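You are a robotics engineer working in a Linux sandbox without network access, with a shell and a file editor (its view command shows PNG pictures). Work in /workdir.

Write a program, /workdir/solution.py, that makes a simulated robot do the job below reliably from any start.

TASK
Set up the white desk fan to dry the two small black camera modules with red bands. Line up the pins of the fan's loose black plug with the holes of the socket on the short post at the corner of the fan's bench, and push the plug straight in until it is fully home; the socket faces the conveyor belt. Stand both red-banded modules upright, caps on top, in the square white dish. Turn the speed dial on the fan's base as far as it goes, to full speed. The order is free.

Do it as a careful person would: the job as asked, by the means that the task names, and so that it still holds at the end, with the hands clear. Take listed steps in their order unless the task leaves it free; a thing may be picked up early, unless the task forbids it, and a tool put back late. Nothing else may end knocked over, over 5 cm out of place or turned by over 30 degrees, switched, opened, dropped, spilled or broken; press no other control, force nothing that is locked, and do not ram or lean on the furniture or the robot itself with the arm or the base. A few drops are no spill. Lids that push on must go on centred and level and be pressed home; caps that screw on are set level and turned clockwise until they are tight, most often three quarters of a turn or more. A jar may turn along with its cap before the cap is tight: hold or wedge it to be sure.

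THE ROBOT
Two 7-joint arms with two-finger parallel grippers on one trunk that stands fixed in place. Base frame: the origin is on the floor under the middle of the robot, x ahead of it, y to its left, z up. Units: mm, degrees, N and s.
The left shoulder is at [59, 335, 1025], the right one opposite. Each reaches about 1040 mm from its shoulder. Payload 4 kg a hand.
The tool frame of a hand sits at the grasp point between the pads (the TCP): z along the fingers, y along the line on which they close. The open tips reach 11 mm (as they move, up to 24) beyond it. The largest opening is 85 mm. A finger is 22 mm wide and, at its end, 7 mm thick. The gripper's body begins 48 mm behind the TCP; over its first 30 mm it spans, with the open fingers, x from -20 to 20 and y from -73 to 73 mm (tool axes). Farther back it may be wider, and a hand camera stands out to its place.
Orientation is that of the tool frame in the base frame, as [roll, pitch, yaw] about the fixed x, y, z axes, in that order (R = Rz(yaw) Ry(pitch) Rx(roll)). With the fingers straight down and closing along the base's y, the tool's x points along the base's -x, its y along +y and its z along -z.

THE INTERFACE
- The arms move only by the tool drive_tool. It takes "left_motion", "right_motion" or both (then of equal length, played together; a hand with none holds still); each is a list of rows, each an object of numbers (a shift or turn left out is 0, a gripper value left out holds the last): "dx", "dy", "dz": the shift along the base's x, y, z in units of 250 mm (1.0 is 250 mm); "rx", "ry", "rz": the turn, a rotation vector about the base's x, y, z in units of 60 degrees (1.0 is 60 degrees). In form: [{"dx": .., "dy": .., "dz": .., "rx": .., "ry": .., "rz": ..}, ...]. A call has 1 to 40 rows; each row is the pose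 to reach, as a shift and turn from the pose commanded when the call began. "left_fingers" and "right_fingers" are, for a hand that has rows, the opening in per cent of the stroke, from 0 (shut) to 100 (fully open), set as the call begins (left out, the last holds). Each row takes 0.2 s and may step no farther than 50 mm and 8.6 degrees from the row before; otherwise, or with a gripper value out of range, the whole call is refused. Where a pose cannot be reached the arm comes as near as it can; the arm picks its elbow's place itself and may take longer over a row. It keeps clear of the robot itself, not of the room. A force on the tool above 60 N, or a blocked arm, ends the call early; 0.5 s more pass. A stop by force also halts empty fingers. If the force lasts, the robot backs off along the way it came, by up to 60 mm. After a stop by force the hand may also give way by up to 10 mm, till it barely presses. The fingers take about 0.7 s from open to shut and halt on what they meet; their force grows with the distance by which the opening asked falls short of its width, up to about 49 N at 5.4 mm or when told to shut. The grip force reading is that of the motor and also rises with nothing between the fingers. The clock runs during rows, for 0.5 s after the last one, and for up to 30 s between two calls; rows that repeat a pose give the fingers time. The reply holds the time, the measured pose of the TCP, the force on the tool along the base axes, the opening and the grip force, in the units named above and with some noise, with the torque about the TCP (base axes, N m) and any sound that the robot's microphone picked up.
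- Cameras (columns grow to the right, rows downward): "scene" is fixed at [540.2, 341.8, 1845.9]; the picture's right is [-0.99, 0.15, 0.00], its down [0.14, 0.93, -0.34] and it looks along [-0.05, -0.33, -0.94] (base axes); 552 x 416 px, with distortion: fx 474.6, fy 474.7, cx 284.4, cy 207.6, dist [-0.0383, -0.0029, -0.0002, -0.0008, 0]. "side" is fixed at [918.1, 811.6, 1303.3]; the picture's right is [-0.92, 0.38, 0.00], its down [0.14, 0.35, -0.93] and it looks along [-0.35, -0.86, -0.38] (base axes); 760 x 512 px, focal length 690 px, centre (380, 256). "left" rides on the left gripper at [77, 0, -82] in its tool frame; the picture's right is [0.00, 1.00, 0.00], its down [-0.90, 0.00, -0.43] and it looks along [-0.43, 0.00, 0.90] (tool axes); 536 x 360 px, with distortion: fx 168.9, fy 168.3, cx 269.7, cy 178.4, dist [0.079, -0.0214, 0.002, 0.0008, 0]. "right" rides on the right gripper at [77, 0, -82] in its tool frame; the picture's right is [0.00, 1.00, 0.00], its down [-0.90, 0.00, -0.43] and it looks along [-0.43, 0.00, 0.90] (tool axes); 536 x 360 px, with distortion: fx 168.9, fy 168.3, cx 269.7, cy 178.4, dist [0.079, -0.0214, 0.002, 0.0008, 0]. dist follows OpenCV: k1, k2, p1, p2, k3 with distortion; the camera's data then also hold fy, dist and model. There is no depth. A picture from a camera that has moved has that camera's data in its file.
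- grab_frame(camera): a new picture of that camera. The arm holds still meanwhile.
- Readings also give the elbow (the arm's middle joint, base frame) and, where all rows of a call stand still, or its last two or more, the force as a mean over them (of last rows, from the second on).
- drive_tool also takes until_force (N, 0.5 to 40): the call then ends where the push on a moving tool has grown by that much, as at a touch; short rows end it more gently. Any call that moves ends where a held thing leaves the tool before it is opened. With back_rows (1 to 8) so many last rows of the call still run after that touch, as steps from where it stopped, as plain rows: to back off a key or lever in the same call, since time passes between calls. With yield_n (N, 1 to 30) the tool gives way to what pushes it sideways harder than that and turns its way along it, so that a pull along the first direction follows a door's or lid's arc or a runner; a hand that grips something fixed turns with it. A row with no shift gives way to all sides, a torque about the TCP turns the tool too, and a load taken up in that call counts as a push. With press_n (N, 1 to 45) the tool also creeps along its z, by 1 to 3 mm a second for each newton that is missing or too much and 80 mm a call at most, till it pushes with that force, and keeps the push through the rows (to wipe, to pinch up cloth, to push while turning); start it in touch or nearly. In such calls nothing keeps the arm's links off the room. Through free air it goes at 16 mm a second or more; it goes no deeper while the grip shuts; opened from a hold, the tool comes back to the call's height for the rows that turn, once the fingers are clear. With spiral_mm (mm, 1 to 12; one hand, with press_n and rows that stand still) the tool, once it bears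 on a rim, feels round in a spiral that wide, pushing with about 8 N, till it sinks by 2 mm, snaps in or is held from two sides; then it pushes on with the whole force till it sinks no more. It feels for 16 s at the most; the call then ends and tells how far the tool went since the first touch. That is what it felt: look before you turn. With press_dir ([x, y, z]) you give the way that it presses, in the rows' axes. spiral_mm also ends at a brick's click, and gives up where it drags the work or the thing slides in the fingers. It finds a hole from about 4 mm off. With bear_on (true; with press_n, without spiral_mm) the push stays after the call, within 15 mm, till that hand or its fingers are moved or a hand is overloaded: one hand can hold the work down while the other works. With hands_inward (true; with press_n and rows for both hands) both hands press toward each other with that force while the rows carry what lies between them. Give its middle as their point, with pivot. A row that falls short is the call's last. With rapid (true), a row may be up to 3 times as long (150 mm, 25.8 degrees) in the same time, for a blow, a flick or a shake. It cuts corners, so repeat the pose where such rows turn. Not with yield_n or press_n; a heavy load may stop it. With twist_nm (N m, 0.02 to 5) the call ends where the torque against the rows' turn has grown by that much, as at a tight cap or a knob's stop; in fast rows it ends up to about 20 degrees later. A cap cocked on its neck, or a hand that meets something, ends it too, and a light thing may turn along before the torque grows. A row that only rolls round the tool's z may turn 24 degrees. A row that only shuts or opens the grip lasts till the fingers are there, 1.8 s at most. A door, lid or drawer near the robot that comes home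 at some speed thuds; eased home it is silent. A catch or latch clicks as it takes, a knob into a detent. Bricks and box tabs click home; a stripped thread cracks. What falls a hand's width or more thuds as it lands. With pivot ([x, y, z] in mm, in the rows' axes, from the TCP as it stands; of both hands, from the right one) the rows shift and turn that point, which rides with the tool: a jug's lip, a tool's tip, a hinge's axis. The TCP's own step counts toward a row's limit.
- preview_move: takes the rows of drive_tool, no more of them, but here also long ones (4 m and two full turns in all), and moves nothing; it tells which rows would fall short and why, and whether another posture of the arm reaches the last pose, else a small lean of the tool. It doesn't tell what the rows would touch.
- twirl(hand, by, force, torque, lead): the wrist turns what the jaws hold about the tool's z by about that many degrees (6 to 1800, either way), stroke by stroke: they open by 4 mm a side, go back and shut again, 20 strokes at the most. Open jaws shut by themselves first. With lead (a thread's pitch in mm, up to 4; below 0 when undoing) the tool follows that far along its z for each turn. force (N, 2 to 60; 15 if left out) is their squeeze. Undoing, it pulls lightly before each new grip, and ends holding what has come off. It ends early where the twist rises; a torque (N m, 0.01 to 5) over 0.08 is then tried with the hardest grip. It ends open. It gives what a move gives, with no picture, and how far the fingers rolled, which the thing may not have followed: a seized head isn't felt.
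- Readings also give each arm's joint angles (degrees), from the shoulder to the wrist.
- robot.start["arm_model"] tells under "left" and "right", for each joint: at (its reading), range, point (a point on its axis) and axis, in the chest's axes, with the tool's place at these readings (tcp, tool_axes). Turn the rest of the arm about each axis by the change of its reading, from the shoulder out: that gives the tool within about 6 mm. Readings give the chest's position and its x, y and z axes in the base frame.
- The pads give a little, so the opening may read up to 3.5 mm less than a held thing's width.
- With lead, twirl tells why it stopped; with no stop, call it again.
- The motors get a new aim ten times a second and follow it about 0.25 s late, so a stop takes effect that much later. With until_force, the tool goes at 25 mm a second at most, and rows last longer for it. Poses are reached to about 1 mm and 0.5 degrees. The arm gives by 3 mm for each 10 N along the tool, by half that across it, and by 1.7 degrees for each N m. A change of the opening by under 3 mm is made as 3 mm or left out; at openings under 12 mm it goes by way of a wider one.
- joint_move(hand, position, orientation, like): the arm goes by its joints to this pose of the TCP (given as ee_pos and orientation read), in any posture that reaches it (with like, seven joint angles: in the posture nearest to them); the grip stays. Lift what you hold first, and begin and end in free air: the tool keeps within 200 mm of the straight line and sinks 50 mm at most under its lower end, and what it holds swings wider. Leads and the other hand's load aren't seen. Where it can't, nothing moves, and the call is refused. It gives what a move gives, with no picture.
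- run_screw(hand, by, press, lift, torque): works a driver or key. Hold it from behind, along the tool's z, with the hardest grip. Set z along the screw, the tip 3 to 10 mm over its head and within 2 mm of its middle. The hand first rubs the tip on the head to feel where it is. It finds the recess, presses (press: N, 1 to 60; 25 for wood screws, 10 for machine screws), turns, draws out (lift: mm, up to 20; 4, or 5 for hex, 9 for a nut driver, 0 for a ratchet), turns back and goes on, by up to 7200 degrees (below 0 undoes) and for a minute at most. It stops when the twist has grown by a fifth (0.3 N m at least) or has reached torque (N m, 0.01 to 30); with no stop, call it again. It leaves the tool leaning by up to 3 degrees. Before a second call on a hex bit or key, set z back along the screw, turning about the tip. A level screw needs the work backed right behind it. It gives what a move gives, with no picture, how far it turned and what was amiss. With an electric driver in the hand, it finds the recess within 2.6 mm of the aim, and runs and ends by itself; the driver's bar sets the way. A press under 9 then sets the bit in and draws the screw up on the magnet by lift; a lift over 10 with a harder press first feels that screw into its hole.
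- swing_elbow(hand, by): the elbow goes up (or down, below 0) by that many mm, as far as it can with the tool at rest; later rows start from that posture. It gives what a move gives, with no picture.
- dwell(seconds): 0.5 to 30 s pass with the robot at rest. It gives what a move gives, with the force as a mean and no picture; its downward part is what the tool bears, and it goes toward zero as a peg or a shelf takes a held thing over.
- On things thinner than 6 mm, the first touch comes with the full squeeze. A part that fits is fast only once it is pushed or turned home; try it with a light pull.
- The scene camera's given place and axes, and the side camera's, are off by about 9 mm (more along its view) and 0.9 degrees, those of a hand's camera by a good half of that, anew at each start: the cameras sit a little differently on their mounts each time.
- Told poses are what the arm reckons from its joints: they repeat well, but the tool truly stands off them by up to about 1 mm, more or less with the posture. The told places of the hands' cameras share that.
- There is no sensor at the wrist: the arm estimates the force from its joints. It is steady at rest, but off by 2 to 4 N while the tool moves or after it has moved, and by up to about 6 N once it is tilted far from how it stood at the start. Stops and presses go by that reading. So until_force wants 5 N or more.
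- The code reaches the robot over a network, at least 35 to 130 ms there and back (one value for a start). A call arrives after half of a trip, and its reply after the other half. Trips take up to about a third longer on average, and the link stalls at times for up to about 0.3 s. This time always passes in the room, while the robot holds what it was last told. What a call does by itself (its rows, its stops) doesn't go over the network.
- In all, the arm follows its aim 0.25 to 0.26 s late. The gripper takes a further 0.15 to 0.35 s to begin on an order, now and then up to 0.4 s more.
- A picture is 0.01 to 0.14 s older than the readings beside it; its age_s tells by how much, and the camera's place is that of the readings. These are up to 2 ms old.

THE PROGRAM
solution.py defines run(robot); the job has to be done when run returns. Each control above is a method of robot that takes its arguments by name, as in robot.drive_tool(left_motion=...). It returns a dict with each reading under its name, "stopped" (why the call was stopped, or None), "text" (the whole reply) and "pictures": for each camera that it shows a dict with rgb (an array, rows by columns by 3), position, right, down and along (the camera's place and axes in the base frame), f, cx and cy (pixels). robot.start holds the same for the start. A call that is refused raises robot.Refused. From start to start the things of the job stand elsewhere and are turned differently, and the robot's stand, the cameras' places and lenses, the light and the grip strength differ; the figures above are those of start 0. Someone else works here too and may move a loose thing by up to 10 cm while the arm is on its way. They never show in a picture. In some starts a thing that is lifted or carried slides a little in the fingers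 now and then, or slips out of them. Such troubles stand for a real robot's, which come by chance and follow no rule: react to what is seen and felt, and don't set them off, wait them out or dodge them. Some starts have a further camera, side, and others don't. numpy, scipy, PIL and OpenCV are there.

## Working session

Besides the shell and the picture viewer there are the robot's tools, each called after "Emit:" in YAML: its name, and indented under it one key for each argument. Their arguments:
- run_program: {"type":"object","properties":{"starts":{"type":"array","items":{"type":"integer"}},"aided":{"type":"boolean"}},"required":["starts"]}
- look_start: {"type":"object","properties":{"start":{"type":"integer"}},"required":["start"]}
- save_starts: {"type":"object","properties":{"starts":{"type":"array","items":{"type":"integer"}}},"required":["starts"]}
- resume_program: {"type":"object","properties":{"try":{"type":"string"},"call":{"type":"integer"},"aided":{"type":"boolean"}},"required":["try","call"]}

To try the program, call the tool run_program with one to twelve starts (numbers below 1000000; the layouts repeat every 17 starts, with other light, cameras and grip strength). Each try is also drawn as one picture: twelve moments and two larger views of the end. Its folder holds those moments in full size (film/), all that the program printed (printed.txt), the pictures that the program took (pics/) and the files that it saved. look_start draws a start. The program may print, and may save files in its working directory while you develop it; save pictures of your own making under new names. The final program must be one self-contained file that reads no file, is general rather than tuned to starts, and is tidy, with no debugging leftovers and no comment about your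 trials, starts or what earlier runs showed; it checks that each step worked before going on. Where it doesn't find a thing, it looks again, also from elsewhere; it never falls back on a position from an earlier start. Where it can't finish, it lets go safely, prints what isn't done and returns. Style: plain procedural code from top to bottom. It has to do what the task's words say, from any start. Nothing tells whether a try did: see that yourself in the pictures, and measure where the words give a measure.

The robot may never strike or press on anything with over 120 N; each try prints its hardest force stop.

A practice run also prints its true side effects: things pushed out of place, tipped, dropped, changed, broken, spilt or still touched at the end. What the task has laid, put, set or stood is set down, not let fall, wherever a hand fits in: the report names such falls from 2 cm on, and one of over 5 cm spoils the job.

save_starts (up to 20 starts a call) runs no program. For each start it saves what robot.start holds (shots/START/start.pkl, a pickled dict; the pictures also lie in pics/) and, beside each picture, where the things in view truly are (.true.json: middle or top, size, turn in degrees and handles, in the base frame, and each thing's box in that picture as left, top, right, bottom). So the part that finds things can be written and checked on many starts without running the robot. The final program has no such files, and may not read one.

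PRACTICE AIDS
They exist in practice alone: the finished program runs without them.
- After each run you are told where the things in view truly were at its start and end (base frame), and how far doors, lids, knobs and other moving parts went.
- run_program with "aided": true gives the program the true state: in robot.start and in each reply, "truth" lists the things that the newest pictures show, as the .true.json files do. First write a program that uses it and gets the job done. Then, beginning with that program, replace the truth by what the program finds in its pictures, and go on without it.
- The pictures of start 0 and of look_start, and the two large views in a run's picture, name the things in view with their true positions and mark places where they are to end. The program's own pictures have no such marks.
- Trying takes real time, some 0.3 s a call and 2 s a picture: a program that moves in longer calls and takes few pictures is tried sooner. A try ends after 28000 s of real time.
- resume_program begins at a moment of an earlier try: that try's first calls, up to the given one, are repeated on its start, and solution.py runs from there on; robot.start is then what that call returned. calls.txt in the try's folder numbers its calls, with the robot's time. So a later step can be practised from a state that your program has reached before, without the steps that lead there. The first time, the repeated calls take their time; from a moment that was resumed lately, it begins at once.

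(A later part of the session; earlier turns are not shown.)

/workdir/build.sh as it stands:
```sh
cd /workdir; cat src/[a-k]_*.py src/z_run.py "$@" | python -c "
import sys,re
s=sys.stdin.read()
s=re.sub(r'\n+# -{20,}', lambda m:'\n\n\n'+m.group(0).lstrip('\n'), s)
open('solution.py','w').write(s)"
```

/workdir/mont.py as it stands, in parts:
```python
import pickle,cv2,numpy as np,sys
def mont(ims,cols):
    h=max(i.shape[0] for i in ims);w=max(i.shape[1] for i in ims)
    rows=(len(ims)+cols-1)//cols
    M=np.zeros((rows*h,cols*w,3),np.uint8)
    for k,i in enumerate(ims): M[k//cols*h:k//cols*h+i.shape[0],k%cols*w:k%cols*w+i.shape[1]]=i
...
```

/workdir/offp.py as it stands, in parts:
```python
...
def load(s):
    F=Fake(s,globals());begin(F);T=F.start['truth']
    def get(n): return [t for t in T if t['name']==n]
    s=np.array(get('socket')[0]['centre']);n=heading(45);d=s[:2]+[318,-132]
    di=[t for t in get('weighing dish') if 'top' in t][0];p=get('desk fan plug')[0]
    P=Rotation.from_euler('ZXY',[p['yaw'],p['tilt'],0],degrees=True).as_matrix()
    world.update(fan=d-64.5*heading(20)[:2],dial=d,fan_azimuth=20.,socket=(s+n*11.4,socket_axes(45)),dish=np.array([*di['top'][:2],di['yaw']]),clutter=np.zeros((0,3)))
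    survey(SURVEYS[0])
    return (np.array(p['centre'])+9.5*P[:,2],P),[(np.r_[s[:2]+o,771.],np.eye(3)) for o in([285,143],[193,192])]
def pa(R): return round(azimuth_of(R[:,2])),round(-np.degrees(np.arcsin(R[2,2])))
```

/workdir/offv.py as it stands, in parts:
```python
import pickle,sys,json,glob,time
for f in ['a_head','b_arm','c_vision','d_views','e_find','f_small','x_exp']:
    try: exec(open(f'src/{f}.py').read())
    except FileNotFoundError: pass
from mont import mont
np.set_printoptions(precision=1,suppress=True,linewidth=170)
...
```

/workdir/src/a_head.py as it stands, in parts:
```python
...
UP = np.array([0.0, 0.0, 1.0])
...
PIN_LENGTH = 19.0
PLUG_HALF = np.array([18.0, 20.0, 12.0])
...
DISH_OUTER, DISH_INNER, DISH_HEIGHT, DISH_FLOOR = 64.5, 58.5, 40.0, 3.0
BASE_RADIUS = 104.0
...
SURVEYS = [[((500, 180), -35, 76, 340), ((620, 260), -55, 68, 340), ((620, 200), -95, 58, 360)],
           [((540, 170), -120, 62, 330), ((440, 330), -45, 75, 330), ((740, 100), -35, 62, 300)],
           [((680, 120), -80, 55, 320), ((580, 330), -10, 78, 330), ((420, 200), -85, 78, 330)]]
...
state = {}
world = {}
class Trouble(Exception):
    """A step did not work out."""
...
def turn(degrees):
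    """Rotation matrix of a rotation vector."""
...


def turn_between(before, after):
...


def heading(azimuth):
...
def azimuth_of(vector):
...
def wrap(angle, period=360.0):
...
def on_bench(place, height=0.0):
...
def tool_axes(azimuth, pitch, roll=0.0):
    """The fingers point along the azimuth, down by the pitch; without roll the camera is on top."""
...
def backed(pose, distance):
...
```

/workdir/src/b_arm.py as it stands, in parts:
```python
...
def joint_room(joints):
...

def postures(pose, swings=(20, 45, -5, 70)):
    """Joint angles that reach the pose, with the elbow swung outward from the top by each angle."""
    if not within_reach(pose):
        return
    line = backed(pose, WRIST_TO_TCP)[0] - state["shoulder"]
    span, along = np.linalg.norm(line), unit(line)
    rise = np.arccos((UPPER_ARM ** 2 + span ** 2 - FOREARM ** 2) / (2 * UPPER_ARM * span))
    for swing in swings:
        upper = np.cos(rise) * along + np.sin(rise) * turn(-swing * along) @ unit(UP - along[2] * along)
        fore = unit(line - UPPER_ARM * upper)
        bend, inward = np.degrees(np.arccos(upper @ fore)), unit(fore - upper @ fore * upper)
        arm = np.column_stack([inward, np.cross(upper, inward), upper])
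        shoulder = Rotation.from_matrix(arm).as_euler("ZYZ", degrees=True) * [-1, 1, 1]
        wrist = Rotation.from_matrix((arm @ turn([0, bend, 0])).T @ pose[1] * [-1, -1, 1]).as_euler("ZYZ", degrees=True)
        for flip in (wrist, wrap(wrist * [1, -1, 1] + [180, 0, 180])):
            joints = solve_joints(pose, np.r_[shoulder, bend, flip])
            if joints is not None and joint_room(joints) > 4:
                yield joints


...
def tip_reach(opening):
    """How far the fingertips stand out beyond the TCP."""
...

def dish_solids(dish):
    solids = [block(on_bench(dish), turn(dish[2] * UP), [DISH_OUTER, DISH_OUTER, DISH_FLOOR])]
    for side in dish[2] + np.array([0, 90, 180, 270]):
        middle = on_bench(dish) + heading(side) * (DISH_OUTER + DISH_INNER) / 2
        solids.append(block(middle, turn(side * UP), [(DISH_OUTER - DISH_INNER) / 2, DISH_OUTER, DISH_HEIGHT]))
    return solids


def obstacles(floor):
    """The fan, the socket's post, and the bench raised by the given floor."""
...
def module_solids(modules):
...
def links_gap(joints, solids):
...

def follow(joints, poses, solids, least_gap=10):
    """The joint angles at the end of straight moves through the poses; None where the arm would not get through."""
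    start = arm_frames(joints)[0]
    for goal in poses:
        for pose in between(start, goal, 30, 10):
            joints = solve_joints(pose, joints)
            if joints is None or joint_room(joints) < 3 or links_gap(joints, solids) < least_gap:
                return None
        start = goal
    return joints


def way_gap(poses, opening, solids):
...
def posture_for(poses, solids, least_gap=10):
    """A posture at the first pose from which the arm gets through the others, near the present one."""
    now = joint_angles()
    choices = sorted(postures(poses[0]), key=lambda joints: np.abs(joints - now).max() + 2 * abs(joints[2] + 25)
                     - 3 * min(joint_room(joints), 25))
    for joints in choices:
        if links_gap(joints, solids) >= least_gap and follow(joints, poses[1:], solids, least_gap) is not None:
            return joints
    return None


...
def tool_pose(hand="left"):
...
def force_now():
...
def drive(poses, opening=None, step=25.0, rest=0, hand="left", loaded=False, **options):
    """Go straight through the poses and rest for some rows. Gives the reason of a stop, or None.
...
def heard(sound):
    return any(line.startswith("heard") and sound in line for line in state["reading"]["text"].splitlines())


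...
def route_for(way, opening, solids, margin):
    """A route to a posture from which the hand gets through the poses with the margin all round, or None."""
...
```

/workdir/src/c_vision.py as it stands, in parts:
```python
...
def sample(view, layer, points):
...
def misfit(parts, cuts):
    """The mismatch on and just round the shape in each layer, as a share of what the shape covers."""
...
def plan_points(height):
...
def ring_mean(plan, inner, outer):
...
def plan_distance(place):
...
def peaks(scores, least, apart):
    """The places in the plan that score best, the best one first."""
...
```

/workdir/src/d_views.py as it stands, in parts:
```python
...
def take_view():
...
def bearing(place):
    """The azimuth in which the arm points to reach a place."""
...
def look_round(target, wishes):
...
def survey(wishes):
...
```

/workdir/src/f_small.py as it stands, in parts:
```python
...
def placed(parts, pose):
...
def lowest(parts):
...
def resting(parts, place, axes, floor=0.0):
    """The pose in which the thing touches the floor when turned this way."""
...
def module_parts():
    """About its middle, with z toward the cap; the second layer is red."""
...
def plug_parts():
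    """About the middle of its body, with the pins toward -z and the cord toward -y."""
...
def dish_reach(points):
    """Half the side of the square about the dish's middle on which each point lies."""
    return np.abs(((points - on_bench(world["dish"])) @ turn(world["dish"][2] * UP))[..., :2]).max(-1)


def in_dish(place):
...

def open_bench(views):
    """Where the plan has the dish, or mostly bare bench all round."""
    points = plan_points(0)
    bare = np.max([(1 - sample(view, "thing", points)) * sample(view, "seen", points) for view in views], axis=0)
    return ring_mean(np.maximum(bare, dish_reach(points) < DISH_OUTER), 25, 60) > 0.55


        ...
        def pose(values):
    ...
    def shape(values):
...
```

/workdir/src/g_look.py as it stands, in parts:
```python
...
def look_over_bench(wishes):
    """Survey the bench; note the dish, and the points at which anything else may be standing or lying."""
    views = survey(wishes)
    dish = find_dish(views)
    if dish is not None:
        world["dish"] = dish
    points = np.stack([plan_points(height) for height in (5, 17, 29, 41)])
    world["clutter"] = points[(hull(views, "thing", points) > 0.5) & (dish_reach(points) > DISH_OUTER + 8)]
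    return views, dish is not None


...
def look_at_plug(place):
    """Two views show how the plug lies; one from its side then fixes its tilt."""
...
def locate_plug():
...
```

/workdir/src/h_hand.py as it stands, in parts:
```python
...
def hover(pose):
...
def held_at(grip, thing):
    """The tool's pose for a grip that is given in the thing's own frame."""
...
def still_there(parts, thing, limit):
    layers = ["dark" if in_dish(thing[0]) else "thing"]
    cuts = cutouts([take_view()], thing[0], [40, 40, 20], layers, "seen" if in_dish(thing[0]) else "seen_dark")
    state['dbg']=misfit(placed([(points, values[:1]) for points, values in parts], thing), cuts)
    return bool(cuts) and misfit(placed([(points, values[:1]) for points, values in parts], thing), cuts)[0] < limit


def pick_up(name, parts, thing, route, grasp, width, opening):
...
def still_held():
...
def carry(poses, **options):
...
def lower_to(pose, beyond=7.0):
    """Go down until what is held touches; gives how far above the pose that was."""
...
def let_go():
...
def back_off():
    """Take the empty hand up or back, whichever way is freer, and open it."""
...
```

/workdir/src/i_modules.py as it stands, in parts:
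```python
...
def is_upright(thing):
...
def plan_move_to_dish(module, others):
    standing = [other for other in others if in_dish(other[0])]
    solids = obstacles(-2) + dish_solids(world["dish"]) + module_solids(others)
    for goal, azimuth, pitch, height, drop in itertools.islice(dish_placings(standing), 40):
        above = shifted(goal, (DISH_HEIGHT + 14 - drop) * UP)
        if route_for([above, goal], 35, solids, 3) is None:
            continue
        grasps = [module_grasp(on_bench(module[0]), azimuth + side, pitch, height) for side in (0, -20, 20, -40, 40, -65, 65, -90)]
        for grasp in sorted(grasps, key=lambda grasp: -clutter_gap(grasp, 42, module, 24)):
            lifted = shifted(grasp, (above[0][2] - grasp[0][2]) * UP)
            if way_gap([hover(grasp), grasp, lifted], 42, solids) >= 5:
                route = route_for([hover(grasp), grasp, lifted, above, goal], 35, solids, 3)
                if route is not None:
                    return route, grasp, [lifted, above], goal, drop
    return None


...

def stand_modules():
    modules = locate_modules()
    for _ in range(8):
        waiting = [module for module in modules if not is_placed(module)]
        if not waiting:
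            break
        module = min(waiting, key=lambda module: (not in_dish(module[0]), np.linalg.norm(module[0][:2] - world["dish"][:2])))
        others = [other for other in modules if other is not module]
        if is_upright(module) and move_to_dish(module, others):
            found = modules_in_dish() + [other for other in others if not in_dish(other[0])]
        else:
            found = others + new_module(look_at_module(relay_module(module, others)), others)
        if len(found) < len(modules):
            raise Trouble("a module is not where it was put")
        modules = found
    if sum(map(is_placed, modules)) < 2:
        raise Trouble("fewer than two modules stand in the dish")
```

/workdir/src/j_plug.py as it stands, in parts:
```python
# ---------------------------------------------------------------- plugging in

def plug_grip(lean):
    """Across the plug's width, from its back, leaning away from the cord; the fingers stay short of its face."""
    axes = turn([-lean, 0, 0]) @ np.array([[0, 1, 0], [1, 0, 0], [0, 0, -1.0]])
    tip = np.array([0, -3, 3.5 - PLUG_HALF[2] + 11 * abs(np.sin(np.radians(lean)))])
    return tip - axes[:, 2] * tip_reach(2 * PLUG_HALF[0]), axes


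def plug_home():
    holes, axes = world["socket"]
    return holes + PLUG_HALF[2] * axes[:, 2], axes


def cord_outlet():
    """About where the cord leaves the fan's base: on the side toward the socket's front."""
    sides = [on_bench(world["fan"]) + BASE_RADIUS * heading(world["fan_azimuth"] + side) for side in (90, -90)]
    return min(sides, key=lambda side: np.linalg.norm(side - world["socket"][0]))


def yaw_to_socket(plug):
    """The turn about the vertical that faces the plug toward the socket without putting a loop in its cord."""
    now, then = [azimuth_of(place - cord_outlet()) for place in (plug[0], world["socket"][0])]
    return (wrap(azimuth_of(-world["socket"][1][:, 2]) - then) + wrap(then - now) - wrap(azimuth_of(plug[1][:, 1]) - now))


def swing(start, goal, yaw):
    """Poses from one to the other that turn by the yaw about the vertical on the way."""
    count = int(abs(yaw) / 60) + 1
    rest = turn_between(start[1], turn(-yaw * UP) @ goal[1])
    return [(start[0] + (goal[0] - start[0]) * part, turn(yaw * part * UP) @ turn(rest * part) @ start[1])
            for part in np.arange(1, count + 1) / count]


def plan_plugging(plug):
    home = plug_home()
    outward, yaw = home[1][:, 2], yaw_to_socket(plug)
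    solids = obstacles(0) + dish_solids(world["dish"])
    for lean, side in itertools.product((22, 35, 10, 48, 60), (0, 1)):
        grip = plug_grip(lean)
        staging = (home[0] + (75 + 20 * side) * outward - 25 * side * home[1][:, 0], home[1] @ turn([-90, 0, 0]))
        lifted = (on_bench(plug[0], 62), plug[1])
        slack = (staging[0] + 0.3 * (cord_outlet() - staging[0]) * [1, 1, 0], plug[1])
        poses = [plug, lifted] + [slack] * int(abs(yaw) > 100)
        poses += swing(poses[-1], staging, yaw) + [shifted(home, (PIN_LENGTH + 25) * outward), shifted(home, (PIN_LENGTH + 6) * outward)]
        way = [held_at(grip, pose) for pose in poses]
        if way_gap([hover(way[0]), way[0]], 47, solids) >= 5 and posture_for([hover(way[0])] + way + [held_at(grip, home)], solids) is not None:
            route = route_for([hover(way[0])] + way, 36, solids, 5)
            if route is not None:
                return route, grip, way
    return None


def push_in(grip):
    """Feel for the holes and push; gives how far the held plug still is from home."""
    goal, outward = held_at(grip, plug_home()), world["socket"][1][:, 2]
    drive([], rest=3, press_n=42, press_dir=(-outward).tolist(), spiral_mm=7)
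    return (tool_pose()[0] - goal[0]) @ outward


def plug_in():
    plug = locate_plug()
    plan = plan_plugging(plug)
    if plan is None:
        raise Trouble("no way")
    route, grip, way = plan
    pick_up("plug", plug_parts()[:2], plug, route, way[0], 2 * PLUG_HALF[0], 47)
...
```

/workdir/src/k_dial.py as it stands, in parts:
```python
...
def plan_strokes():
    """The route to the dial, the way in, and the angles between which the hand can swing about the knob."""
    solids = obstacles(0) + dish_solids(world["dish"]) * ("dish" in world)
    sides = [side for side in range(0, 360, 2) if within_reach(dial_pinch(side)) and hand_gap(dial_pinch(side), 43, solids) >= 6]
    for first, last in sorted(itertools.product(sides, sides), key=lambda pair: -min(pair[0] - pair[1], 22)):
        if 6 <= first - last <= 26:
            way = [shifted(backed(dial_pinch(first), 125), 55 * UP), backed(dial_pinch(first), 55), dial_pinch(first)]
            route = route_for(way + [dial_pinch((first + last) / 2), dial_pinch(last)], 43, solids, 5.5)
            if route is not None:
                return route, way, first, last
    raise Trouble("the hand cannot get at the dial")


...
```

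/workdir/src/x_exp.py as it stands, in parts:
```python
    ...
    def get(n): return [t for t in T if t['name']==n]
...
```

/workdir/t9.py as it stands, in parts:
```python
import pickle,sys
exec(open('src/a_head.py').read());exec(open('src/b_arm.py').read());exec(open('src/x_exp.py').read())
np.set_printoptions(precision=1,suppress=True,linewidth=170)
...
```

```bash
cd /workdir && python - <<'EOF'
import re
def sub(f,a,b):
    s=open(f).read();assert a in s,(f,a);open(f,'w').write(s.replace(a,b))
sub('src/b_arm.py','swings=(20, 45, -5, 70)','swings=(20, 45, -5, 70, 90)')
sub('src/b_arm.py','line.startswith("heard") and sound in line','"heard" in line and sound in line')
sub('src/b_arm.py','def follow(joints, poses, solids, least_gap=10):','def follow(joints, poses, solids, least_gap=10, least_room=3):')
sub('src/b_arm.py','joint_room(joints) < 3 or links_gap','joint_room(joints) < least_room or links_gap')
sub('src/b_arm.py','''    for joints in choices:
        if links_gap(joints, solids) >= least_gap and follow(joints, poses[1:], solids, least_gap) is not None:
            return joints
''','''    for room, joints in itertools.product((12, 4), choices):
        if links_gap(joints, solids) >= least_gap and follow(joints, poses[1:], solids, least_gap, room) is not None:
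            return joints
''')
sub('src/f_small.py','''def open_bench(views):
    """Where the plan has the dish, or mostly bare bench all round."""
    points = plan_points(0)
    bare = np.max([(1 - sample(view, "thing", points)) * sample(view, "seen", points) for view in views], axis=0)
    return ring_mean(np.maximum(bare, dish_reach(points) < DISH_OUTER), 25, 60) > 0.55
''','''def bare_bench(views):
    points = plan_points(0)
    return np.max([(1 - sample(view, "thing", points)) * sample(view, "seen", points) for view in views], axis=0)


def open_bench(views):
    """Where the plan has the dish, or mostly bare bench all round."""
    return ring_mean(np.maximum(bare_bench(views), dish_reach(plan_points(0)) < DISH_OUTER), 25, 60) > 0.55
''')
sub('src/f_small.py','''    """Half the side of the square about the dish's middle on which each point lies."""
''','''    """Half the side of the square about the dish's middle on which each point lies."""
    if "dish" not in world:
        return np.full(points.shape[:-1], np.inf)
''')
sub('src/g_look.py','''(dish_reach(points) > DISH_OUTER + 8)]
''','''(dish_reach(points) > DISH_OUTER + 8)]
    world["free"] = ring_mean(bare_bench(views), 0, 45) > 0.97
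''')
sub('src/b_arm.py','''def dish_solids(dish):
''','''def dish_solids():
    if "dish" not in world:
        return []
    dish = world["dish"]
''')
sub('src/i_modules.py','dish_solids(world["dish"])','dish_solids()')
sub('src/k_dial.py','dish_solids(world["dish"]) * ("dish" in world)','dish_solids()')
open('src/h_hand.py','a').write('''

def swing(start, goal, yaw):
    """Poses from one to the other that turn by the yaw about the vertical on the way."""
    count = int(abs(yaw) / 60) + 1
    rest = turn_between(start[1], turn(-yaw * UP) @ goal[1])
    return [(start[0] + (goal[0] - start[0]) * part, turn(yaw * part * UP) @ turn(rest * part) @ start[1])
            for part in np.arange(1, count + 1) / count]


def free_places(distance):
    """Bare places on the bench near a spot in front of the socket, where the arm is at ease."""
    holes, axes = world["socket"]
    return peaks(world["free"] * (200 - plan_distance(holes + distance * axes[:, 2])), 0, 60)[:3]


def relay_grip(parts, before, after, axes, width):
    """The deepest grip across a thing's middle that keeps the fingers off the bench, both before and after."""
    local = before.T @ axes
    tip = sum(lie[2] * (3.5 + max(lowest(placed(parts, (np.zeros(3), lie))), -13.5) + 11 * abs(lie[2] @ local[:, 0]))
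              for lie in ([before] if before[2] @ after[2] > 0.5 else [before, after]))
    return tip - local[:, 2] * tip_reach(width), local


def plan_relay(parts, thing, width, turns, places, solids):
    """Each turn gives the azimuth of the fingers, how far the thing is tipped over that way, and its yaw."""
    for (azimuth, tumble, yaw), place in itertools.product(turns, places):
        end = resting(parts, place, turn(yaw * UP) @ turn(tumble * heading(azimuth + 90)) @ thing[1])
        lifted, above = [(on_bench(pose[0], 68), pose[1]) for pose in (thing, end)]
        poses = [thing, lifted] + swing(lifted, above, yaw) + [end]
        for pitch, roll in itertools.product((45, 57, 33) if tumble else (85, 70, 55, 42, 30), (0, 180)):
            grip = relay_grip(parts, thing[1], end[1], tool_axes(azimuth, pitch, roll), width)
            way = [held_at(grip, pose) for pose in poses]
            route = route_for([hover(way[0])] + way + [hover(way[-1])], width + 13, solids, 4)
            if route is not None:
                return route, way, end
    return None


def relay(name, parts, thing, width, turns, places, solids):
    """Pick a thing up and set it down again so that it is easier to get at; gives its new place."""
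    plan = plan_relay(parts, thing, width, turns, places, solids)
    if plan is None:
        raise Trouble(f"the hand cannot get at the {name}")
    route, way, end = plan
    pick_up(name, parts, thing, route, way[0], width, width + 13)
    carry(way[1:-1], step=15)
    if lower_to(way[-1]) > 12 and still_held():
        raise Trouble(f"the {name} did not get down to the bench")
    let_go()
    drive([hover(way[-1])], step=12)
    back_off()
    return end[0]
''')
sub('src/i_modules.py','''def stand_modules():''','''def module_turns(module, ahead):
    """Ways to bring a module nearer to standing on open bench, for an arm that points ahead there."""
    sides = ahead + np.array([0, -40, 40, -90, 90])
    if is_upright(module):
        return [(azimuth, 0, wrap(ahead - azimuth)) for azimuth in sides]
    if module[1][2, 2] < -0.75:
        return [(azimuth, 90, wrap(side - azimuth)) for side in sides[::-1] for azimuth in sides]
    footward = azimuth_of(-module[1][:, 2])
    return ([(footward, 90, wrap(side - footward - 180)) for side in sides]
            + [(footward + end, 0, wrap(side - footward)) for side in sides for end in (0, 180)])


def relay_module(module, others):
    places = free_places(270)
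    return relay("module", module_parts(), module, 25, module_turns(module, bearing(module[0])), places,
                 obstacles(-3) + dish_solids() + module_solids(others))


def stand_modules():''')
open('src/j_plug.py','w').write('''# ---------------------------------------------------------------- plugging in

def plug_grip(lean, roll):
    """Across the plug's width, from its back, leaning away from the cord; the fingers stay short of its face."""
    axes = turn([-lean, 0, 0]) @ np.array([[0, 1, 0], [1, 0, 0], [0, 0, -1.0]]) @ turn([0, 0, roll])
    tip = np.array([0, -3, 3.5 - PLUG_HALF[2] + 11 * abs(np.sin(np.radians(lean)))])
    return tip - axes[:, 2] * tip_reach(2 * PLUG_HALF[0]), axes


def plug_home(short=0.0):
    holes, axes = world["socket"]
    return holes + (PLUG_HALF[2] + short) * axes[:, 2], axes


def cord_outlet():
    """About where the cord leaves the fan's base: on the side toward the socket's front."""
    sides = [on_bench(world["fan"]) + BASE_RADIUS * heading(world["fan_azimuth"] + side) for side in (90, -90)]
    return min(sides, key=lambda side: np.linalg.norm(side - world["socket"][0]))


def yaw_to_socket(plug):
    """The turn about the vertical that faces the plug toward the socket without putting a loop in its cord."""
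    now, then = [azimuth_of(place - cord_outlet()) for place in (plug[0], world["socket"][0])]
    return wrap(azimuth_of(-world["socket"][1][:, 2]) - then) + wrap(then - now) - wrap(azimuth_of(plug[1][:, 1]) - now)


def plan_plugging(plug):
    """The plug is turned round where its cord is slack, hanging under the hand, and then tipped toward the socket."""
    yaw, solids = yaw_to_socket(plug), obstacles(0) + dish_solids()
    spot = plug_home(105)[0] + 0.15 * (cord_outlet() - plug_home()[0]) * [1, 1, 0] - 15 * UP
    for lean, roll in itertools.product((22, 35, 48, 10), (180, 0) if yaw > 100 else (0, 180)):
        hanging = plug_home()[1] @ turn([lean - 90, 0, 0])
        poses = [plug, (on_bench(plug[0], 62), plug[1])] + [(spot, turn(-yaw * UP) @ hanging)] * int(abs(yaw) > 100)
        poses += swing(poses[-1], (spot, hanging), yaw) + [plug_home(PIN_LENGTH + 25), plug_home(PIN_LENGTH + 6)]
        grip = plug_grip(lean, roll)
        way = [held_at(grip, pose) for pose in poses]
        if way_gap([hover(way[0]), way[0]], 49, solids) >= 6:
            route = route_for([hover(way[0])] + way, 36, solids, 8)
            if route is not None:
                return route, grip, way
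    return None


def relay_plug(plug):
    yaw, noseward = yaw_to_socket(plug), azimuth_of(plug[1][:, 1])
    turns = [(noseward + end, 0, yaw - np.clip(yaw, -left, left)) for left in (20, 70, 130, 190) for end in (180, 0)]
    return relay("plug", plug_parts(), plug, 36, turns, free_places(160), obstacles(-3) + dish_solids())


def push_in(grip):
    """Feel for the holes and push; gives how far the held plug still is from home."""
    goal, outward = held_at(grip, plug_home()), world["socket"][1][:, 2]
    drive([], rest=3, press_n=42, press_dir=(-outward).tolist(), spiral_mm=7)
    return (tool_pose()[0] - goal[0]) @ world["socket"][1]


def plug_in():
    plug = locate_plug()
    for _ in range(3):
        plan = plan_plugging(plug)
        if plan is not None:
            break
        plug = look_at_plug(relay_plug(plug))
        if plug is None:
            raise Trouble("the plug is not where it was put")
    else:
        raise Trouble("the plug cannot be brought to the socket")
    route, grip, way = plan
    pick_up("plug", plug_parts(), plug, route, way[0], 2 * PLUG_HALF[0], 49)
    carry(way[1:], step=15)
    take_view()
    print('short', push_in(grip), state["reading"]["text"])
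    take_view()
    let_go()
    print('after', (tool_pose()[0] - held_at(grip, plug_home())[0]) @ world["socket"][1])
    drive([backed(tool_pose(), 45)], step=10)
    back_off()
    ahead = azimuth_of(-world["socket"][1][:, 2])
    look_round(plug_home()[0], [(ahead + 45, 50, 150), (ahead + 5, 70, 150)])
''')
sub('src/h_hand.py','''    state['dbg']=misfit(placed([(points, values[:1]) for points, values in parts], thing), cuts)
    return bool(cuts) and misfit(placed([(points, values[:1]) for points, values in parts], thing), cuts)[0] < limit
''','''    shape = placed([(points, values[:1]) for points, values in parts if values[0]], thing)
    state['dbg']=misfit(shape, cuts)
    return bool(cuts) and misfit(shape, cuts)[0] < limit
''')
s=open('offp.py').read()
s=s.replace("    survey(SURVEYS[0])","    world['free']=(plan_distance(world['fan'])>160)&(plan_distance(s)>110)&(plan_distance(world['dish'])>140)\n    survey(SURVEYS[0])")
open('offp.py','w').write(s)
EOF
cat > p5.py <<'EOF'
exec(open('offp.py').read())
def relay(name,parts,thing,width,turns,places,solids):
    p=plan_relay(parts,thing,width,turns,places,solids)
    print('relay',p and (pa(p[1][0][1]),pa(p[1][-1][1]),len(p[0])),end=' ');return p and p[2]
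for s in range(17):
    plug,M=load(s);print(s,end=' ')
    for k in range(3):
        t=time.time();p=plan_plugging(plug);print('plug',round(yaw_to_socket(plug)),p and (pa(p[2][-1][1]),round(p[2][-1][1][2,0],1),len(p[2]),follow(p[0][-1],p[2],[]).round()),round(time.time()-t,1),end=' | ')
        if p:break
        plug=relay_plug(plug)
        if plug is None:break
    print()
for s in (0,7,12):
  plug,M=load(s)
  for tilt,yaw in [(90,y) for y in range(0,360,45)]+[(180,0)]:
    m=resting(module_parts(),M[0][0],turn(yaw*UP)@turn([0,tilt,0]));t=time.time();print(s,tilt,yaw,end=' ')
    for k in range(4):
        m=relay_module(m,[M[1]])
        if m is None or is_upright(m):break
    print(m is not None and is_upright(m),round(time.time()-t,1))
EOF
python p5.py
```

```text
0 plug 218 ((-135, 22), np.float64(-0.9), 9, array([  6.,  64.,   3.,  77., -47.,  97., -28.])) 0.2 | 
1 plug 35 ((-135, 22), np.float64(0.9), 5, array([-19.,  77., -56.,  83.,  -5.,  71., 117.])) 0.1 | 
2 plug 182 ((-135, 22), np.float64(-0.9), 9, array([  8.,  68.,   1.,  66., -49.,  99., -35.])) 0.2 | 
3 plug 235 ((-135, 22), np.float64(-0.9), 9, array([ 10.,  61.,   3.,  84., -50.,  92., -26.])) 0.3 | 
4 plug 294 None 2.6 | relay ((-69, 85), (155, 85), 1) plug 70 ((-135, 22), np.float64(0.9), 6, array([-10.,  68., -34.,  83., -25.,  76., 134.])) 0.2 | 
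5 plug 22 ((-135, 22), np.float64(0.9), 5, array([-13.,  78., -50.,  65.,  -9.,  84., 119.])) 0.1 | 
6 plug 53 ((-135, 22), np.float64(0.9), 5, array([-19.,  76., -54.,  83.,  -6.,  71., 118.])) 0.1 | 
7 plug 67 ((-135, 22), np.float64(0.9), 6, array([-26.,  95., -86.,  75.,  26.,  84.,  94.])) 0.3 | 
8 plug 66 ((-135, 22), np.float64(0.9), 6, array([-17.,  75., -51.,  83.,  -9.,  72., 121.])) 0.1 | 
9 plug 242 ((-135, 22), np.float64(-0.9), 10, array([  7.,  61.,  10.,  86., -47.,  97., -18.])) 0.3 | 
10 plug 111 ((-135, 22), np.float64(-0.9), 7, array([ -1.,  63., -17.,  84., -37.,  82., -36.])) 0.3 | 
11 plug 133 ((-135, 22), np.float64(-0.9), 8, array([  7.,  62.,  -3.,  84., -46.,  89., -28.])) 0.2 | 
12 plug -31 None 0.1 | relay ((-104, 70), (-115, 70), 1) plug -20 ((-135, 22), np.float64(0.9), 5, array([-21.,  81., -63.,  83.,   3.,  71., 110.])) 0.1 | 
13 plug 65 ((-135, 22), np.float64(0.9), 6, array([-20.,  77., -53.,  75.,  -5.,  80., 119.])) 0.1 | 
14 plug 93 ((-135, 22), np.float64(0.9), 6, array([-26.,  94., -83.,  75.,  24.,  83.,  95.])) 0.4 | 
15 plug 211 ((-135, 22), np.float64(-0.9), 9, array([ 17.,  69.,   6.,  62., -58.,  99., -39.])) 0.2 | 
16 plug 128 ((-135, 22), np.float64(-0.9), 8, array([  3.,  62.,  -9.,  84., -43.,  86., -31.])) 0.3 | 
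0 90 0 relay ((-180, 85), (-14, 85), 1) relay ((-14, 57), (-57, 33), 2) True 0.9
0 90 45 relay ((-135, 85), (-14, 85), 1) relay ((-14, 57), (-57, 33), 2) True 1.1
0 90 90 relay ((-90, 33), (-14, 57), 1) True 0.2
0 90 135 relay ((-45, 33), (-14, 57), 3) True 0.6
0 90 180 relay ((0, 33), (-14, 57), 2) True 0.9
0 90 225 relay ((45, 45), (-54, 45), 2) True 1.9
0 90 270 relay ((90, 85), (-14, 85), 1) relay ((-14, 57), (-57, 33), 2) True 2.7
0 90 315 relay ((135, 85), (-14, 85), 1) relay ((-14, 57), (-57, 33), 2) True 0.9
0 180 0 relay ((-14, 45), (-104, 45), 2) relay ((76, 57), (-57, 33), 2) True 2.0
7 90 0 relay ((-180, 85), (-14, 85), 1) relay ((-14, 57), (-57, 33), 2) True 0.8
7 90 45 relay ((-135, 85), (-14, 85), 1) relay ((-14, 57), (-57, 33), 2) True 0.9
7 90 90 relay ((-90, 33), (-14, 57), 1) True 0.2
7 90 135 relay ((-45, 33), (-14, 57), 3) True 0.6
7 90 180 relay ((0, 33), (-14, 57), 2) True 0.8
7 90 225 relay ((45, 45), (-54, 45), 2) True 1.6
7 90 270 relay ((90, 85), (-14, 85), 1) relay ((-14, 57), (-57, 33), 2) True 2.4
7 90 315 relay ((135, 85), (-14, 85), 1) relay ((-14, 57), (-57, 33), 2) True 0.8
7 180 0 relay ((-14, 45), (-104, 45), 2) relay ((76, 57), (-57, 33), 2) True 1.9
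12 90 0 relay ((-180, 85), (-19, 85), 1) relay ((-19, 57), (-62, 33), 2) True 0.8
12 90 45 relay ((-135, 85), (-19, 85), 1) relay ((-19, 57), (-62, 33), 2) True 0.9
12 90 90 relay ((-90, 33), (-19, 57), 1) True 0.2
12 90 135 relay ((-45, 33), (-19, 57), 3) True 0.6
12 90 180 relay ((0, 33), (-19, 57), 3) True 0.8
12 90 225 relay ((45, 45), (-59, 45), 2) True 1.5
12 90 270 relay ((90, 85), (-19, 85), 1) relay ((-19, 57), (-62, 33), 2) True 2.3
12 90 315 relay ((135, 85), (-19, 85), 1) relay ((-19, 57), (-62, 33), 2) True 0.9
12 180 0 relay ((-19, 45), (-109, 45), 2) relay ((71, 57), (-62, 33), 2) True 2.1
```

```bash
cd /workdir && df -h . | tail -1; du -sh runs; ls runs/012_start17/pics | head -8; mv src/x_exp.py old_x_exp.py; sed -i "s/,'x_exp'\]/]/; s/^from mont/exec(open('src\/z_run.py').read())\nfrom mont/" offv.py
cat > dbg.py <<'EOF'


import pickle, time, traceback
np.set_printoptions(precision=1, suppress=True, linewidth=200)
_LOG, _TXT = [], []
def _say(*a):
    _TXT.append(f"{len(_LOG)} t={state['reading']['time']:.0f} " + " ".join(str(x) for x in a))
class _Proxy:
    def __init__(s, r): s.r = r; s.start = r.start; s.Refused = r.Refused
    def __getattr__(s, n):
        def f(**k):
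            try: out = getattr(s.r, n)(**k)
            except s.Refused as e:
                _LOG.append((n, k, str(e))); _say('REFUSED', n, e); raise
            _LOG.append((n, k, out))
            L = [l for l in out['text'].splitlines() if 'heard' in l or 'short' in l]
            if n != 'grab_frame' and (out['stopped'] or L): _say(n, 'STOP' if out['stopped'] else '', out['stopped'] or '', L or '', np.array(out['left_ee_pos']), np.array(out['left_wrist_force']), out['left_width'])
            return out
        return f
def _fmt(x):
    if isinstance(x, tuple) and len(x) == 2 and getattr(x[1], 'shape', 0) == (3, 3):
        return f"<{x[0]} yaw {azimuth_of(x[1][:,1])-90:.0f} z {x[1][:,2].round(2).tolist()}>"
    if isinstance(x, list): return '[' + ', '.join(map(_fmt, x)) + ']' if len(x) < 6 and not (x and isinstance(x[0], dict)) else f'list{len(x)}'
    return str(x)[:100]
def _trace(name, show=True):
    g = globals()[name]
    def f(*a, **k):
        state.pop('dbg', None)
        out = g(*a, **k)
        d = state.pop('dbg', None)
        with np.printoptions(precision=2): d = '' if d is None else str(d).replace('array', '').replace(', dtype=float32', '').replace('np.float64', '').replace('np.float32', '')
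        _say(name, _fmt(out) if show else out is not None, d)
        return out
    f.__name__ = name; globals()[name] = f
for _n in _TRACED if '_TRACED' in globals() else 'find_fan fit_knob fit_dish calibrate module_places fit_module plug_places fit_plug still_there lower_to locate_dial yaw_to_socket relay push_in plug_depth stand_modules plug_in turn_dial'.split():
    if _n in globals(): _trace(_n)
for _n in 'plan_move_to_dish plan_plugging plan_relay pick_up'.split(): _trace(_n, False)
_print = print
def print(*a): _say('PRINT', *a); _print(*[str(x)[:150] for x in a])
_run = run
def run(robot):
    try: _run(_Proxy(robot))
    finally:
        _say('end', {k: _fmt(v) for k, v in world.items() if k not in ('clutter', 'free')}, state['mount'], 'cpu', time.process_time())
        open('dbg.txt', 'w').write('\n'.join(_TXT) + '\n')
        if not hasattr(robot, 'replay'): pickle.dump((robot.start, _LOG), open('log.pkl', 'wb'))
EOF
bash build.sh dbg.py && python -m pyflakes solution.py 2>/dev/null | head; python -c "import ast;ast.parse(open('/workdir/solution.py').read())"
```

```text
/dev/vda        252G  2.1G   80G   3% /
455M	runs
000_left.json
000_left.png
000_right.json
000_right.png
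000_scene.json
000_scene.png
000_side.json
000_side.png
```

Emit:
run_program:
  starts: [0]

```text
start 0: the program ran to its end; ended at 413 s after 195 calls; force stops 0; side effects: none; picture: runs/013_start0/film.png
truly, at the start (base frame, mm): desk fan plug middle [523.0, 122.0, 780.0], turned -83.0 degrees; socket middle [387.0, 34.0, 845.0], turned 135.0 degrees; red-banded reject module middle [672.0, 177.0, 770.0], turned 135.0 degrees; weighing dish top [857.0, 65.0, 763.0], turned 74.0 degrees; red-banded reject module middle [580.0, 226.0, 770.0], turned 135.0 degrees; desk fan speed dial middle [705.0, -98.0, 807.0], turned to 0.0 degrees (shut 0.0, open 120.0); desk fan vanes middle [678.0, -108.0, 1025.0], turned to -0.0 degrees (shut 0.0, open 180.0); round cap middle [580.0, 226.0, 777.0], turned 135.0 degrees; desk fan middle [639.0, -122.0, 959.0], turned 110.0 degrees; desk fan cord middle [507.0, 46.0, 774.0]; round cap middle [672.0, 177.0, 777.0], turned 135.0 degrees
truly, at the end (base frame, mm): desk fan plug middle [398.0, 44.0, 845.0], turned 134.0 degrees; socket middle [387.0, 34.0, 845.0], turned 135.0 degrees; red-banded reject module middle [836.0, 76.0, 774.0], turned 135.0 degrees; weighing dish top [857.0, 65.0, 763.0], turned 74.0 degrees; red-banded reject module middle [877.0, 59.0, 774.0], turned 135.0 degrees; desk fan speed dial middle [705.0, -98.0, 807.0], turned to 120.0 degrees (shut 0.0, open 120.0); desk fan middle [639.0, -122.0, 959.0], turned 110.0 degrees; desk fan cord middle [496.0, 24.0, 794.0]; round cap middle [836.0, 76.0, 781.0], turned 135.0 degrees; desk fan vanes middle [678.0, -107.0, 1025.0], turned to 154834.8 degrees (shut 0.0, open 180.0); weighing dish middle [857.0, 65.0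, 780.0], turned 74.0 degrees; round cap middle [877.0, 59.0, 781.0], turned 135.0 degrees
truly, parts that move: desk fan speed dial turns from 0 (shut) to 120 (open) degrees: 0 at the start, 0 to 120 on the way, 120 at the end; desk fan vanes turns from 0 (shut) to 180 (open) degrees: -0 at the start, -0 to 154835 on the way, 154835 at the end; belt speed dial turns from 0 (shut) to 180 (open) degrees: 0 at the start, 0 to 0 on the way, 0 at the end; emergency stop knob slides from 0 (shut) to 7 (open) mm: 0 at the start, 0 to 0 on the way, 0 at the end; belt main switch turns from 0 (shut) to 90 (open) degrees: 0 at the start, 0 to 0 on the way, 0 at the end
short [0.2 0.6 1.3] time: 315.5
left_ee_pos: [417.3, 63.1, 851.6]
left_orientation: [-179.6, 67.2, 45.2]
left_wrist_force: [1.7, 4.0, -1.0]
left_mean force: [9.12, 9.78, 
after [0.  1.  0.8]
All done.
```

```bash
cd /workdir; cat runs/013_start0/dbg.txt | cut -c1-220; cat runs/013_start0/printed.txt; python - <<'EOF'
import pickle
st,L=pickle.load(open('runs/013_start0/log.pkl','rb'))
for n,k,o in L:
    if 'press_n' in k: print(o['text'])
EOF
du -sh runs/013_start0
```

```text
4 t=6 find_fan [ 640.2 -132.6] 
4 t=6 calibrate 1 
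6 t=9 calibrate 1 
8 t=12 calibrate 2 
11 t=16 calibrate 3 
13 t=19 calibrate 4 
15 t=22 calibrate 5 
18 t=26 calibrate 6 
25 t=41 find_fan [ 645.4 -121.1] 
25 t=41 fit_knob [ 706.4 -100.1   12.9] [0.06]
25 t=41 locate_dial 6.109287209538941 
33 t=56 fit_dish [859.5  60.6  74.2] 
38 t=65 fit_dish [858.1  64.6  73.7] 
38 t=65 module_places [[1079.  -99.], [ 977. -225.], [1100. -108.], [ 983. -246.]] 
38 t=65 module_places [[659. 375.], [671. 177.], [581. 225.], [1070.  -96.], [ 710. -348.]] 
46 t=86 fit_module None (([1936.85, 1917.86, 1588.54]), (0.46311006), (1.2619084))
56 t=112 fit_module <[672.7 176.5 771.3] yaw -2 z [0.0, 0.0, 1.0]> (([ 82.8 , 186.3 , 363.56]), (0.098511465), (0.41382256))
66 t=136 fit_module <[580.7 226.2 771.3] yaw -3 z [0.0, 0.0, 1.0]> (([ 71.95, 269.03, 403.23]), (0.078310415), (0.39439464))
66 t=136 plan_move_to_dish True 
71 t=153 still_there True [0.11]
73 t=159 pick_up False 
76 t=163 fit_dish [858.7  64.5  74.2] 
78 t=166 drive_tool STOP stopped in row 8 (left hand): the force on the tool changed by as much as was asked; the commanded pose now lies on the row's line, as far along as the tool got  [836.7  75.6 796.9] [-0.8  0.   0
78 t=168 lower_to 1.0958644253170178 
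87 t=185 fit_dish [857.8  64.   73.8] 
87 t=185 module_places [[836.  75.], [1082. -102.], [ 977. -225.], [1103. -108.], [1064. -111.]] 
87 t=185 fit_module <[836.1  74.7 774.3] yaw -3 z [0.0, 0.0, 1.0]> (([187.89, 259.59, 487.56]), (0.091071256), (0.28311065))
87 t=185 plan_move_to_dish True 
89 t=188 still_there True [0.07]
91 t=195 pick_up False 
94 t=200 fit_dish [858.8  64.1  74.2] 
96 t=203 drive_tool STOP stopped in row 8 (left hand): the force on the tool changed by as much as was asked; the commanded pose now lies on the row's line, as far along as the tool got  [875.4  59.1 796.4] [-0.1 -0.5  0
96 t=205 lower_to 0.7153296423532538 
105 t=223 fit_dish [857.8  64.2  73.8] 
105 t=223 module_places [[875.  60.], [833.  75.], [ 977. -228.], [1082.  -99.], [1100. -108.]] 
105 t=223 fit_module <[877.8  56.9 774.3] yaw -5 z [0.0, 0.0, 1.0]> (([504.41, 586.35, 763.24]), (0.079533264), (0.4449486))
105 t=223 fit_module <[836.1  74.9 774.3] yaw 1 z [0.0, 0.0, 1.0]> (([ 817.99,  884.61, 1112.16]), (0.10416365), (0.28407982))
105 t=223 stand_modules None 
114 t=240 fit_dish [859.5  60.1  73.8] 
114 t=240 plug_places [[515. 123.], [791. 123.], [776.  66.], [362.  81.], [863.  63.]] 
121 t=254 fit_plug <[519.6 121.1 789.2] yaw -84 z [-0.41, -0.07, 0.91]> (([0.03]), [(0.4417839814985882)])
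127 t=268 fit_plug <[519.4 121.2 789.6] yaw -84 z [-0.41, -0.1, 0.91]> (([0.03]), [(0.5579434691533152)])
127 t=268 yaw_to_socket 218.49665809902842 
127 t=268 plan_plugging True 
132 t=283 still_there True [0.05]
134 t=289 pick_up False 
144 t=306 drive_tool STOP stopped in row 3 (left hand): it sank and bears again, or is held from two sides; the commanded pose is now the measured one ['heard: snap'] [417.3  63.1 851.6] [ 1.7  4.  -1. ] 35.9
144 t=316 push_in [0.2 0.6 1.3] 
144 t=316 PRINT short [0.2 0.6 1.3] time: 315.5
left_ee_pos: [417.3, 63.1, 851.6]
left_orientation: [-179.6, 67.2, 45.2]
left_wrist_force: [1.7, 4.0, -1.0]
left_mean force: [9.12, 9.78, 0.85]
left_moment: [-0.05, 0.37, 0.12]
left_width: 35.9
left_gripper_force: 49.0
left_joint angles: [6.5, 62.2, -0.1, 80.3, -46.1, 92.4, -28.6]
left_elbow: [431.1, 293.0, 1221.0]
right_ee_pos: [260.0, -380.3, 1200.2]
right_orientation: [-179.7, -0.1, -179.8]
right_wrist_force: [0.6, -0.3, -0.3]
right_mean force: [-0.23, -0.58, -0.56]
right_moment: [-0.13, 0.05, 0.16]
right_width: 85.1
right_gripper_force: 0.1
right_joint angles: [36.5, -18.4, 30.2, 90.4, 9.7, 105.5, 175.3]
right_elbow: [-40.0, -412.2, 1425.0]
left joints allow a turn about the tool's z of: [290.0, -160.0]
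the left tool went since the first touch: [-9.7, -9.0, 0.4]
chest position: [0.2, -0.2, 1024.9]
chest axes: [[1.0, 0.0, 0.0], [0.0, 1.0, -0.0001], [0.0, 0.0001, 1.0]]
heard: snap
stopped in row 3 (left hand): it sank and bears again, or is held from two sides; the commanded pose is now the measured one
146 t=318 PRINT after [0.  1.  0.8]
156 t=338 plug_in None 
161 t=348 find_fan [ 644.3 -120.7] 
161 t=348 fit_knob [704.7 -98.8  12.9] [0.04]
161 t=348 locate_dial 7.029388079073982 
164 t=352 fit_knob [705.1 -99.4  12.3] [0.03]
175 t=373 drive_tool   ['heard: click'] [706.4 -82.1 816.6] [-0.5  1.3  0.1] 30.3
187 t=397 drive_tool   ['heard: click'] [706.1 -82.2 817.2] [-2.2  0.3  0.3] 30.7
195 t=413 find_fan [ 644.2 -120.2] 
195 t=413 fit_knob [704.6 -97.9  79.1] [0.08]
195 t=413 locate_dial 121.24316687649042 
195 t=413 turn_dial None 
195 t=413 PRINT All done.
195 t=413 end {'bench': '760.31649158342', 'fan': '[ 644.2 -120.2]', 'socket': '<[395.7  41.7 845.3] yaw -90 z [0.71, 0.7, 0.0]>', 'dial': '[704.6 -97.9]', 'fan_azimuth': '20.364762786588983', 'dish': '[859.5  60.1  73.8
short [0.2 0.6 1.3] time: 315.5
left_ee_pos: [417.3, 63.1, 851.6]
left_orientation: [-179.6, 67.2, 45.2]
left_wrist_force: [1.7, 4.0, -1.0]
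left_mean force: [9.12, 9.78, 
after [0.  1.  0.8]
All done.
16M	runs/013_start0Traceback (most recent call last):
  File "<stdin>", line 2, in <module>
FileNotFoundError: [Errno 2] No such file or directory: 'runs/013_start0/log.pkl'
```

View /workdir/runs/013_start0/film.png

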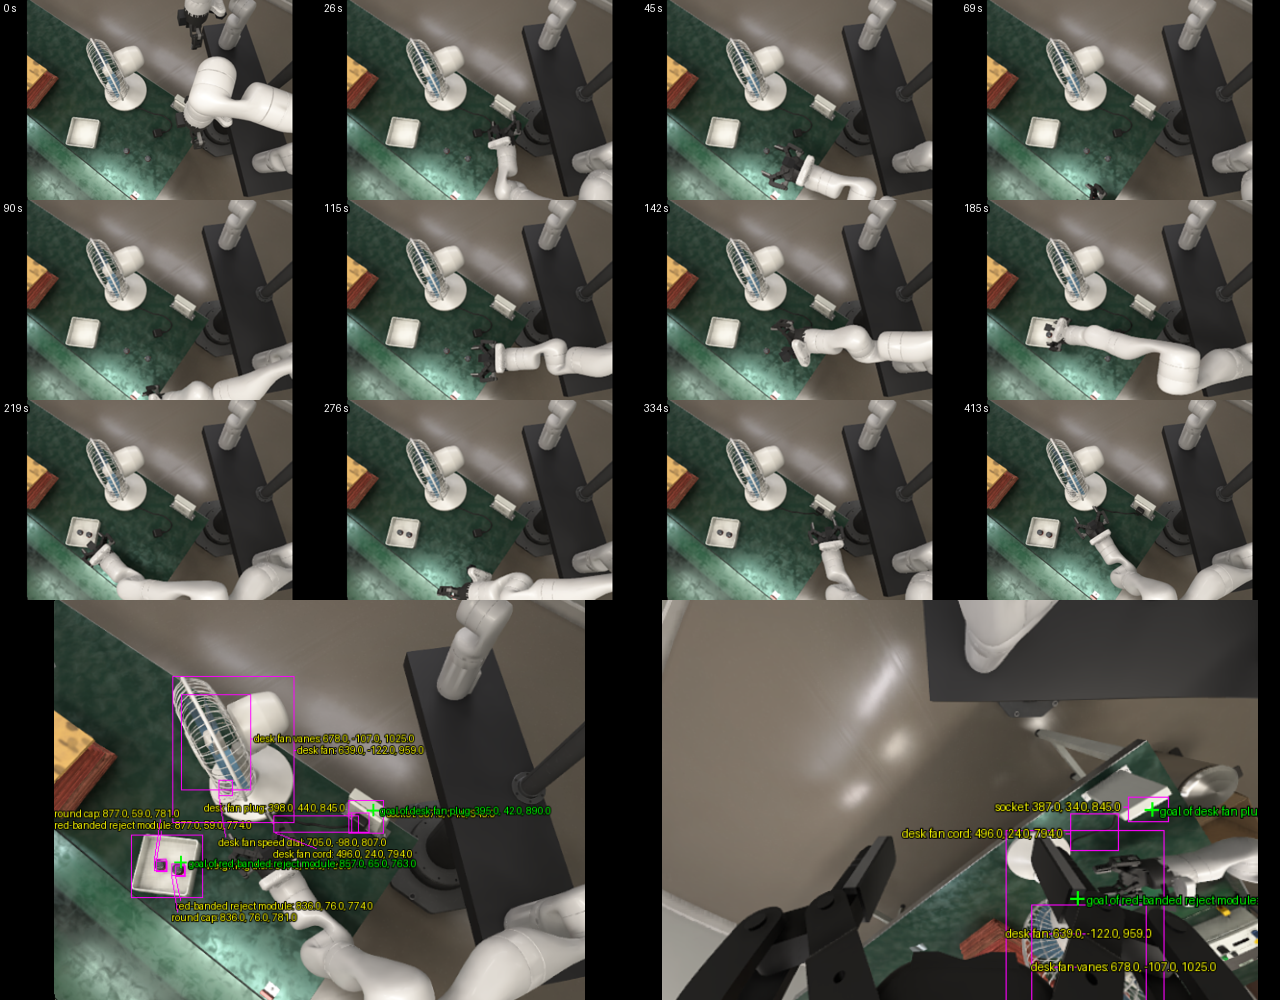

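```bash
cd /workdir && ls runs/013_start0 runs/013_start0/pics | head -30; cat runs/013_start0/pics/001_left.json | head -c 700; python - <<'EOF'
s=open('dbg.py').read()
s=s.replace("pickle.dump((robot.start, _LOG), open('log.pkl', 'wb'))","pickle.dump((_lean(robot.start), [(n, k, _lean(o)) for n, k, o in _LOG]), open('log.pkl', 'wb'))")
s=s.replace("_print = print","""def _lean(o):
    if isinstance(o, str): return o
    return dict(o, pictures={c: {k: v for k, v in p.items() if k != 'rgb'} for c, p in o.get('pictures', {}).items()})
_print = print""")
s=s.replace("if 'heard' in l or 'short' in l","if 'heard' in l or 'short' in l or 'first touch' in l")
s=s.replace("out['stopped'] or '', L or ''","(out['stopped'] or '')[:85], L or ''")
open('dbg.py','w').write(s)
s=open('src/j_plug.py').read()
s=s.replace("""    print('short', push_in(grip), state["reading"]["text"])
""","""    print('short', push_in(grip), heard('snap'))
    drive([], rest=12, press_n=45, press_dir=(-world["socket"][1][:, 2]).tolist())
    print('more', (tool_pose()[0] - held_at(grip, plug_home())[0]) @ world["socket"][1], force_now())
""")
open('src/j_plug.py','w').write(s)
EOF
bash build.sh dbg.py
```

```text
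runs/013_start0:
calls.txt
dbg.txt
film
film.png
pics
printed.txt
solution.py

runs/013_start0/pics:
000_left.json
000_left.png
000_right.json
000_right.png
000_scene.json
000_scene.png
000_side.json
000_side.png
005_left.json
005_left.png
007_left.json
007_left.png
010_left.json
010_left.png
013_left.json
013_left.png
016_left.json
016_left.png
018_left.json
018_left.png
cat: runs/013_start0/pics/001_left.json: No such file or directory
```

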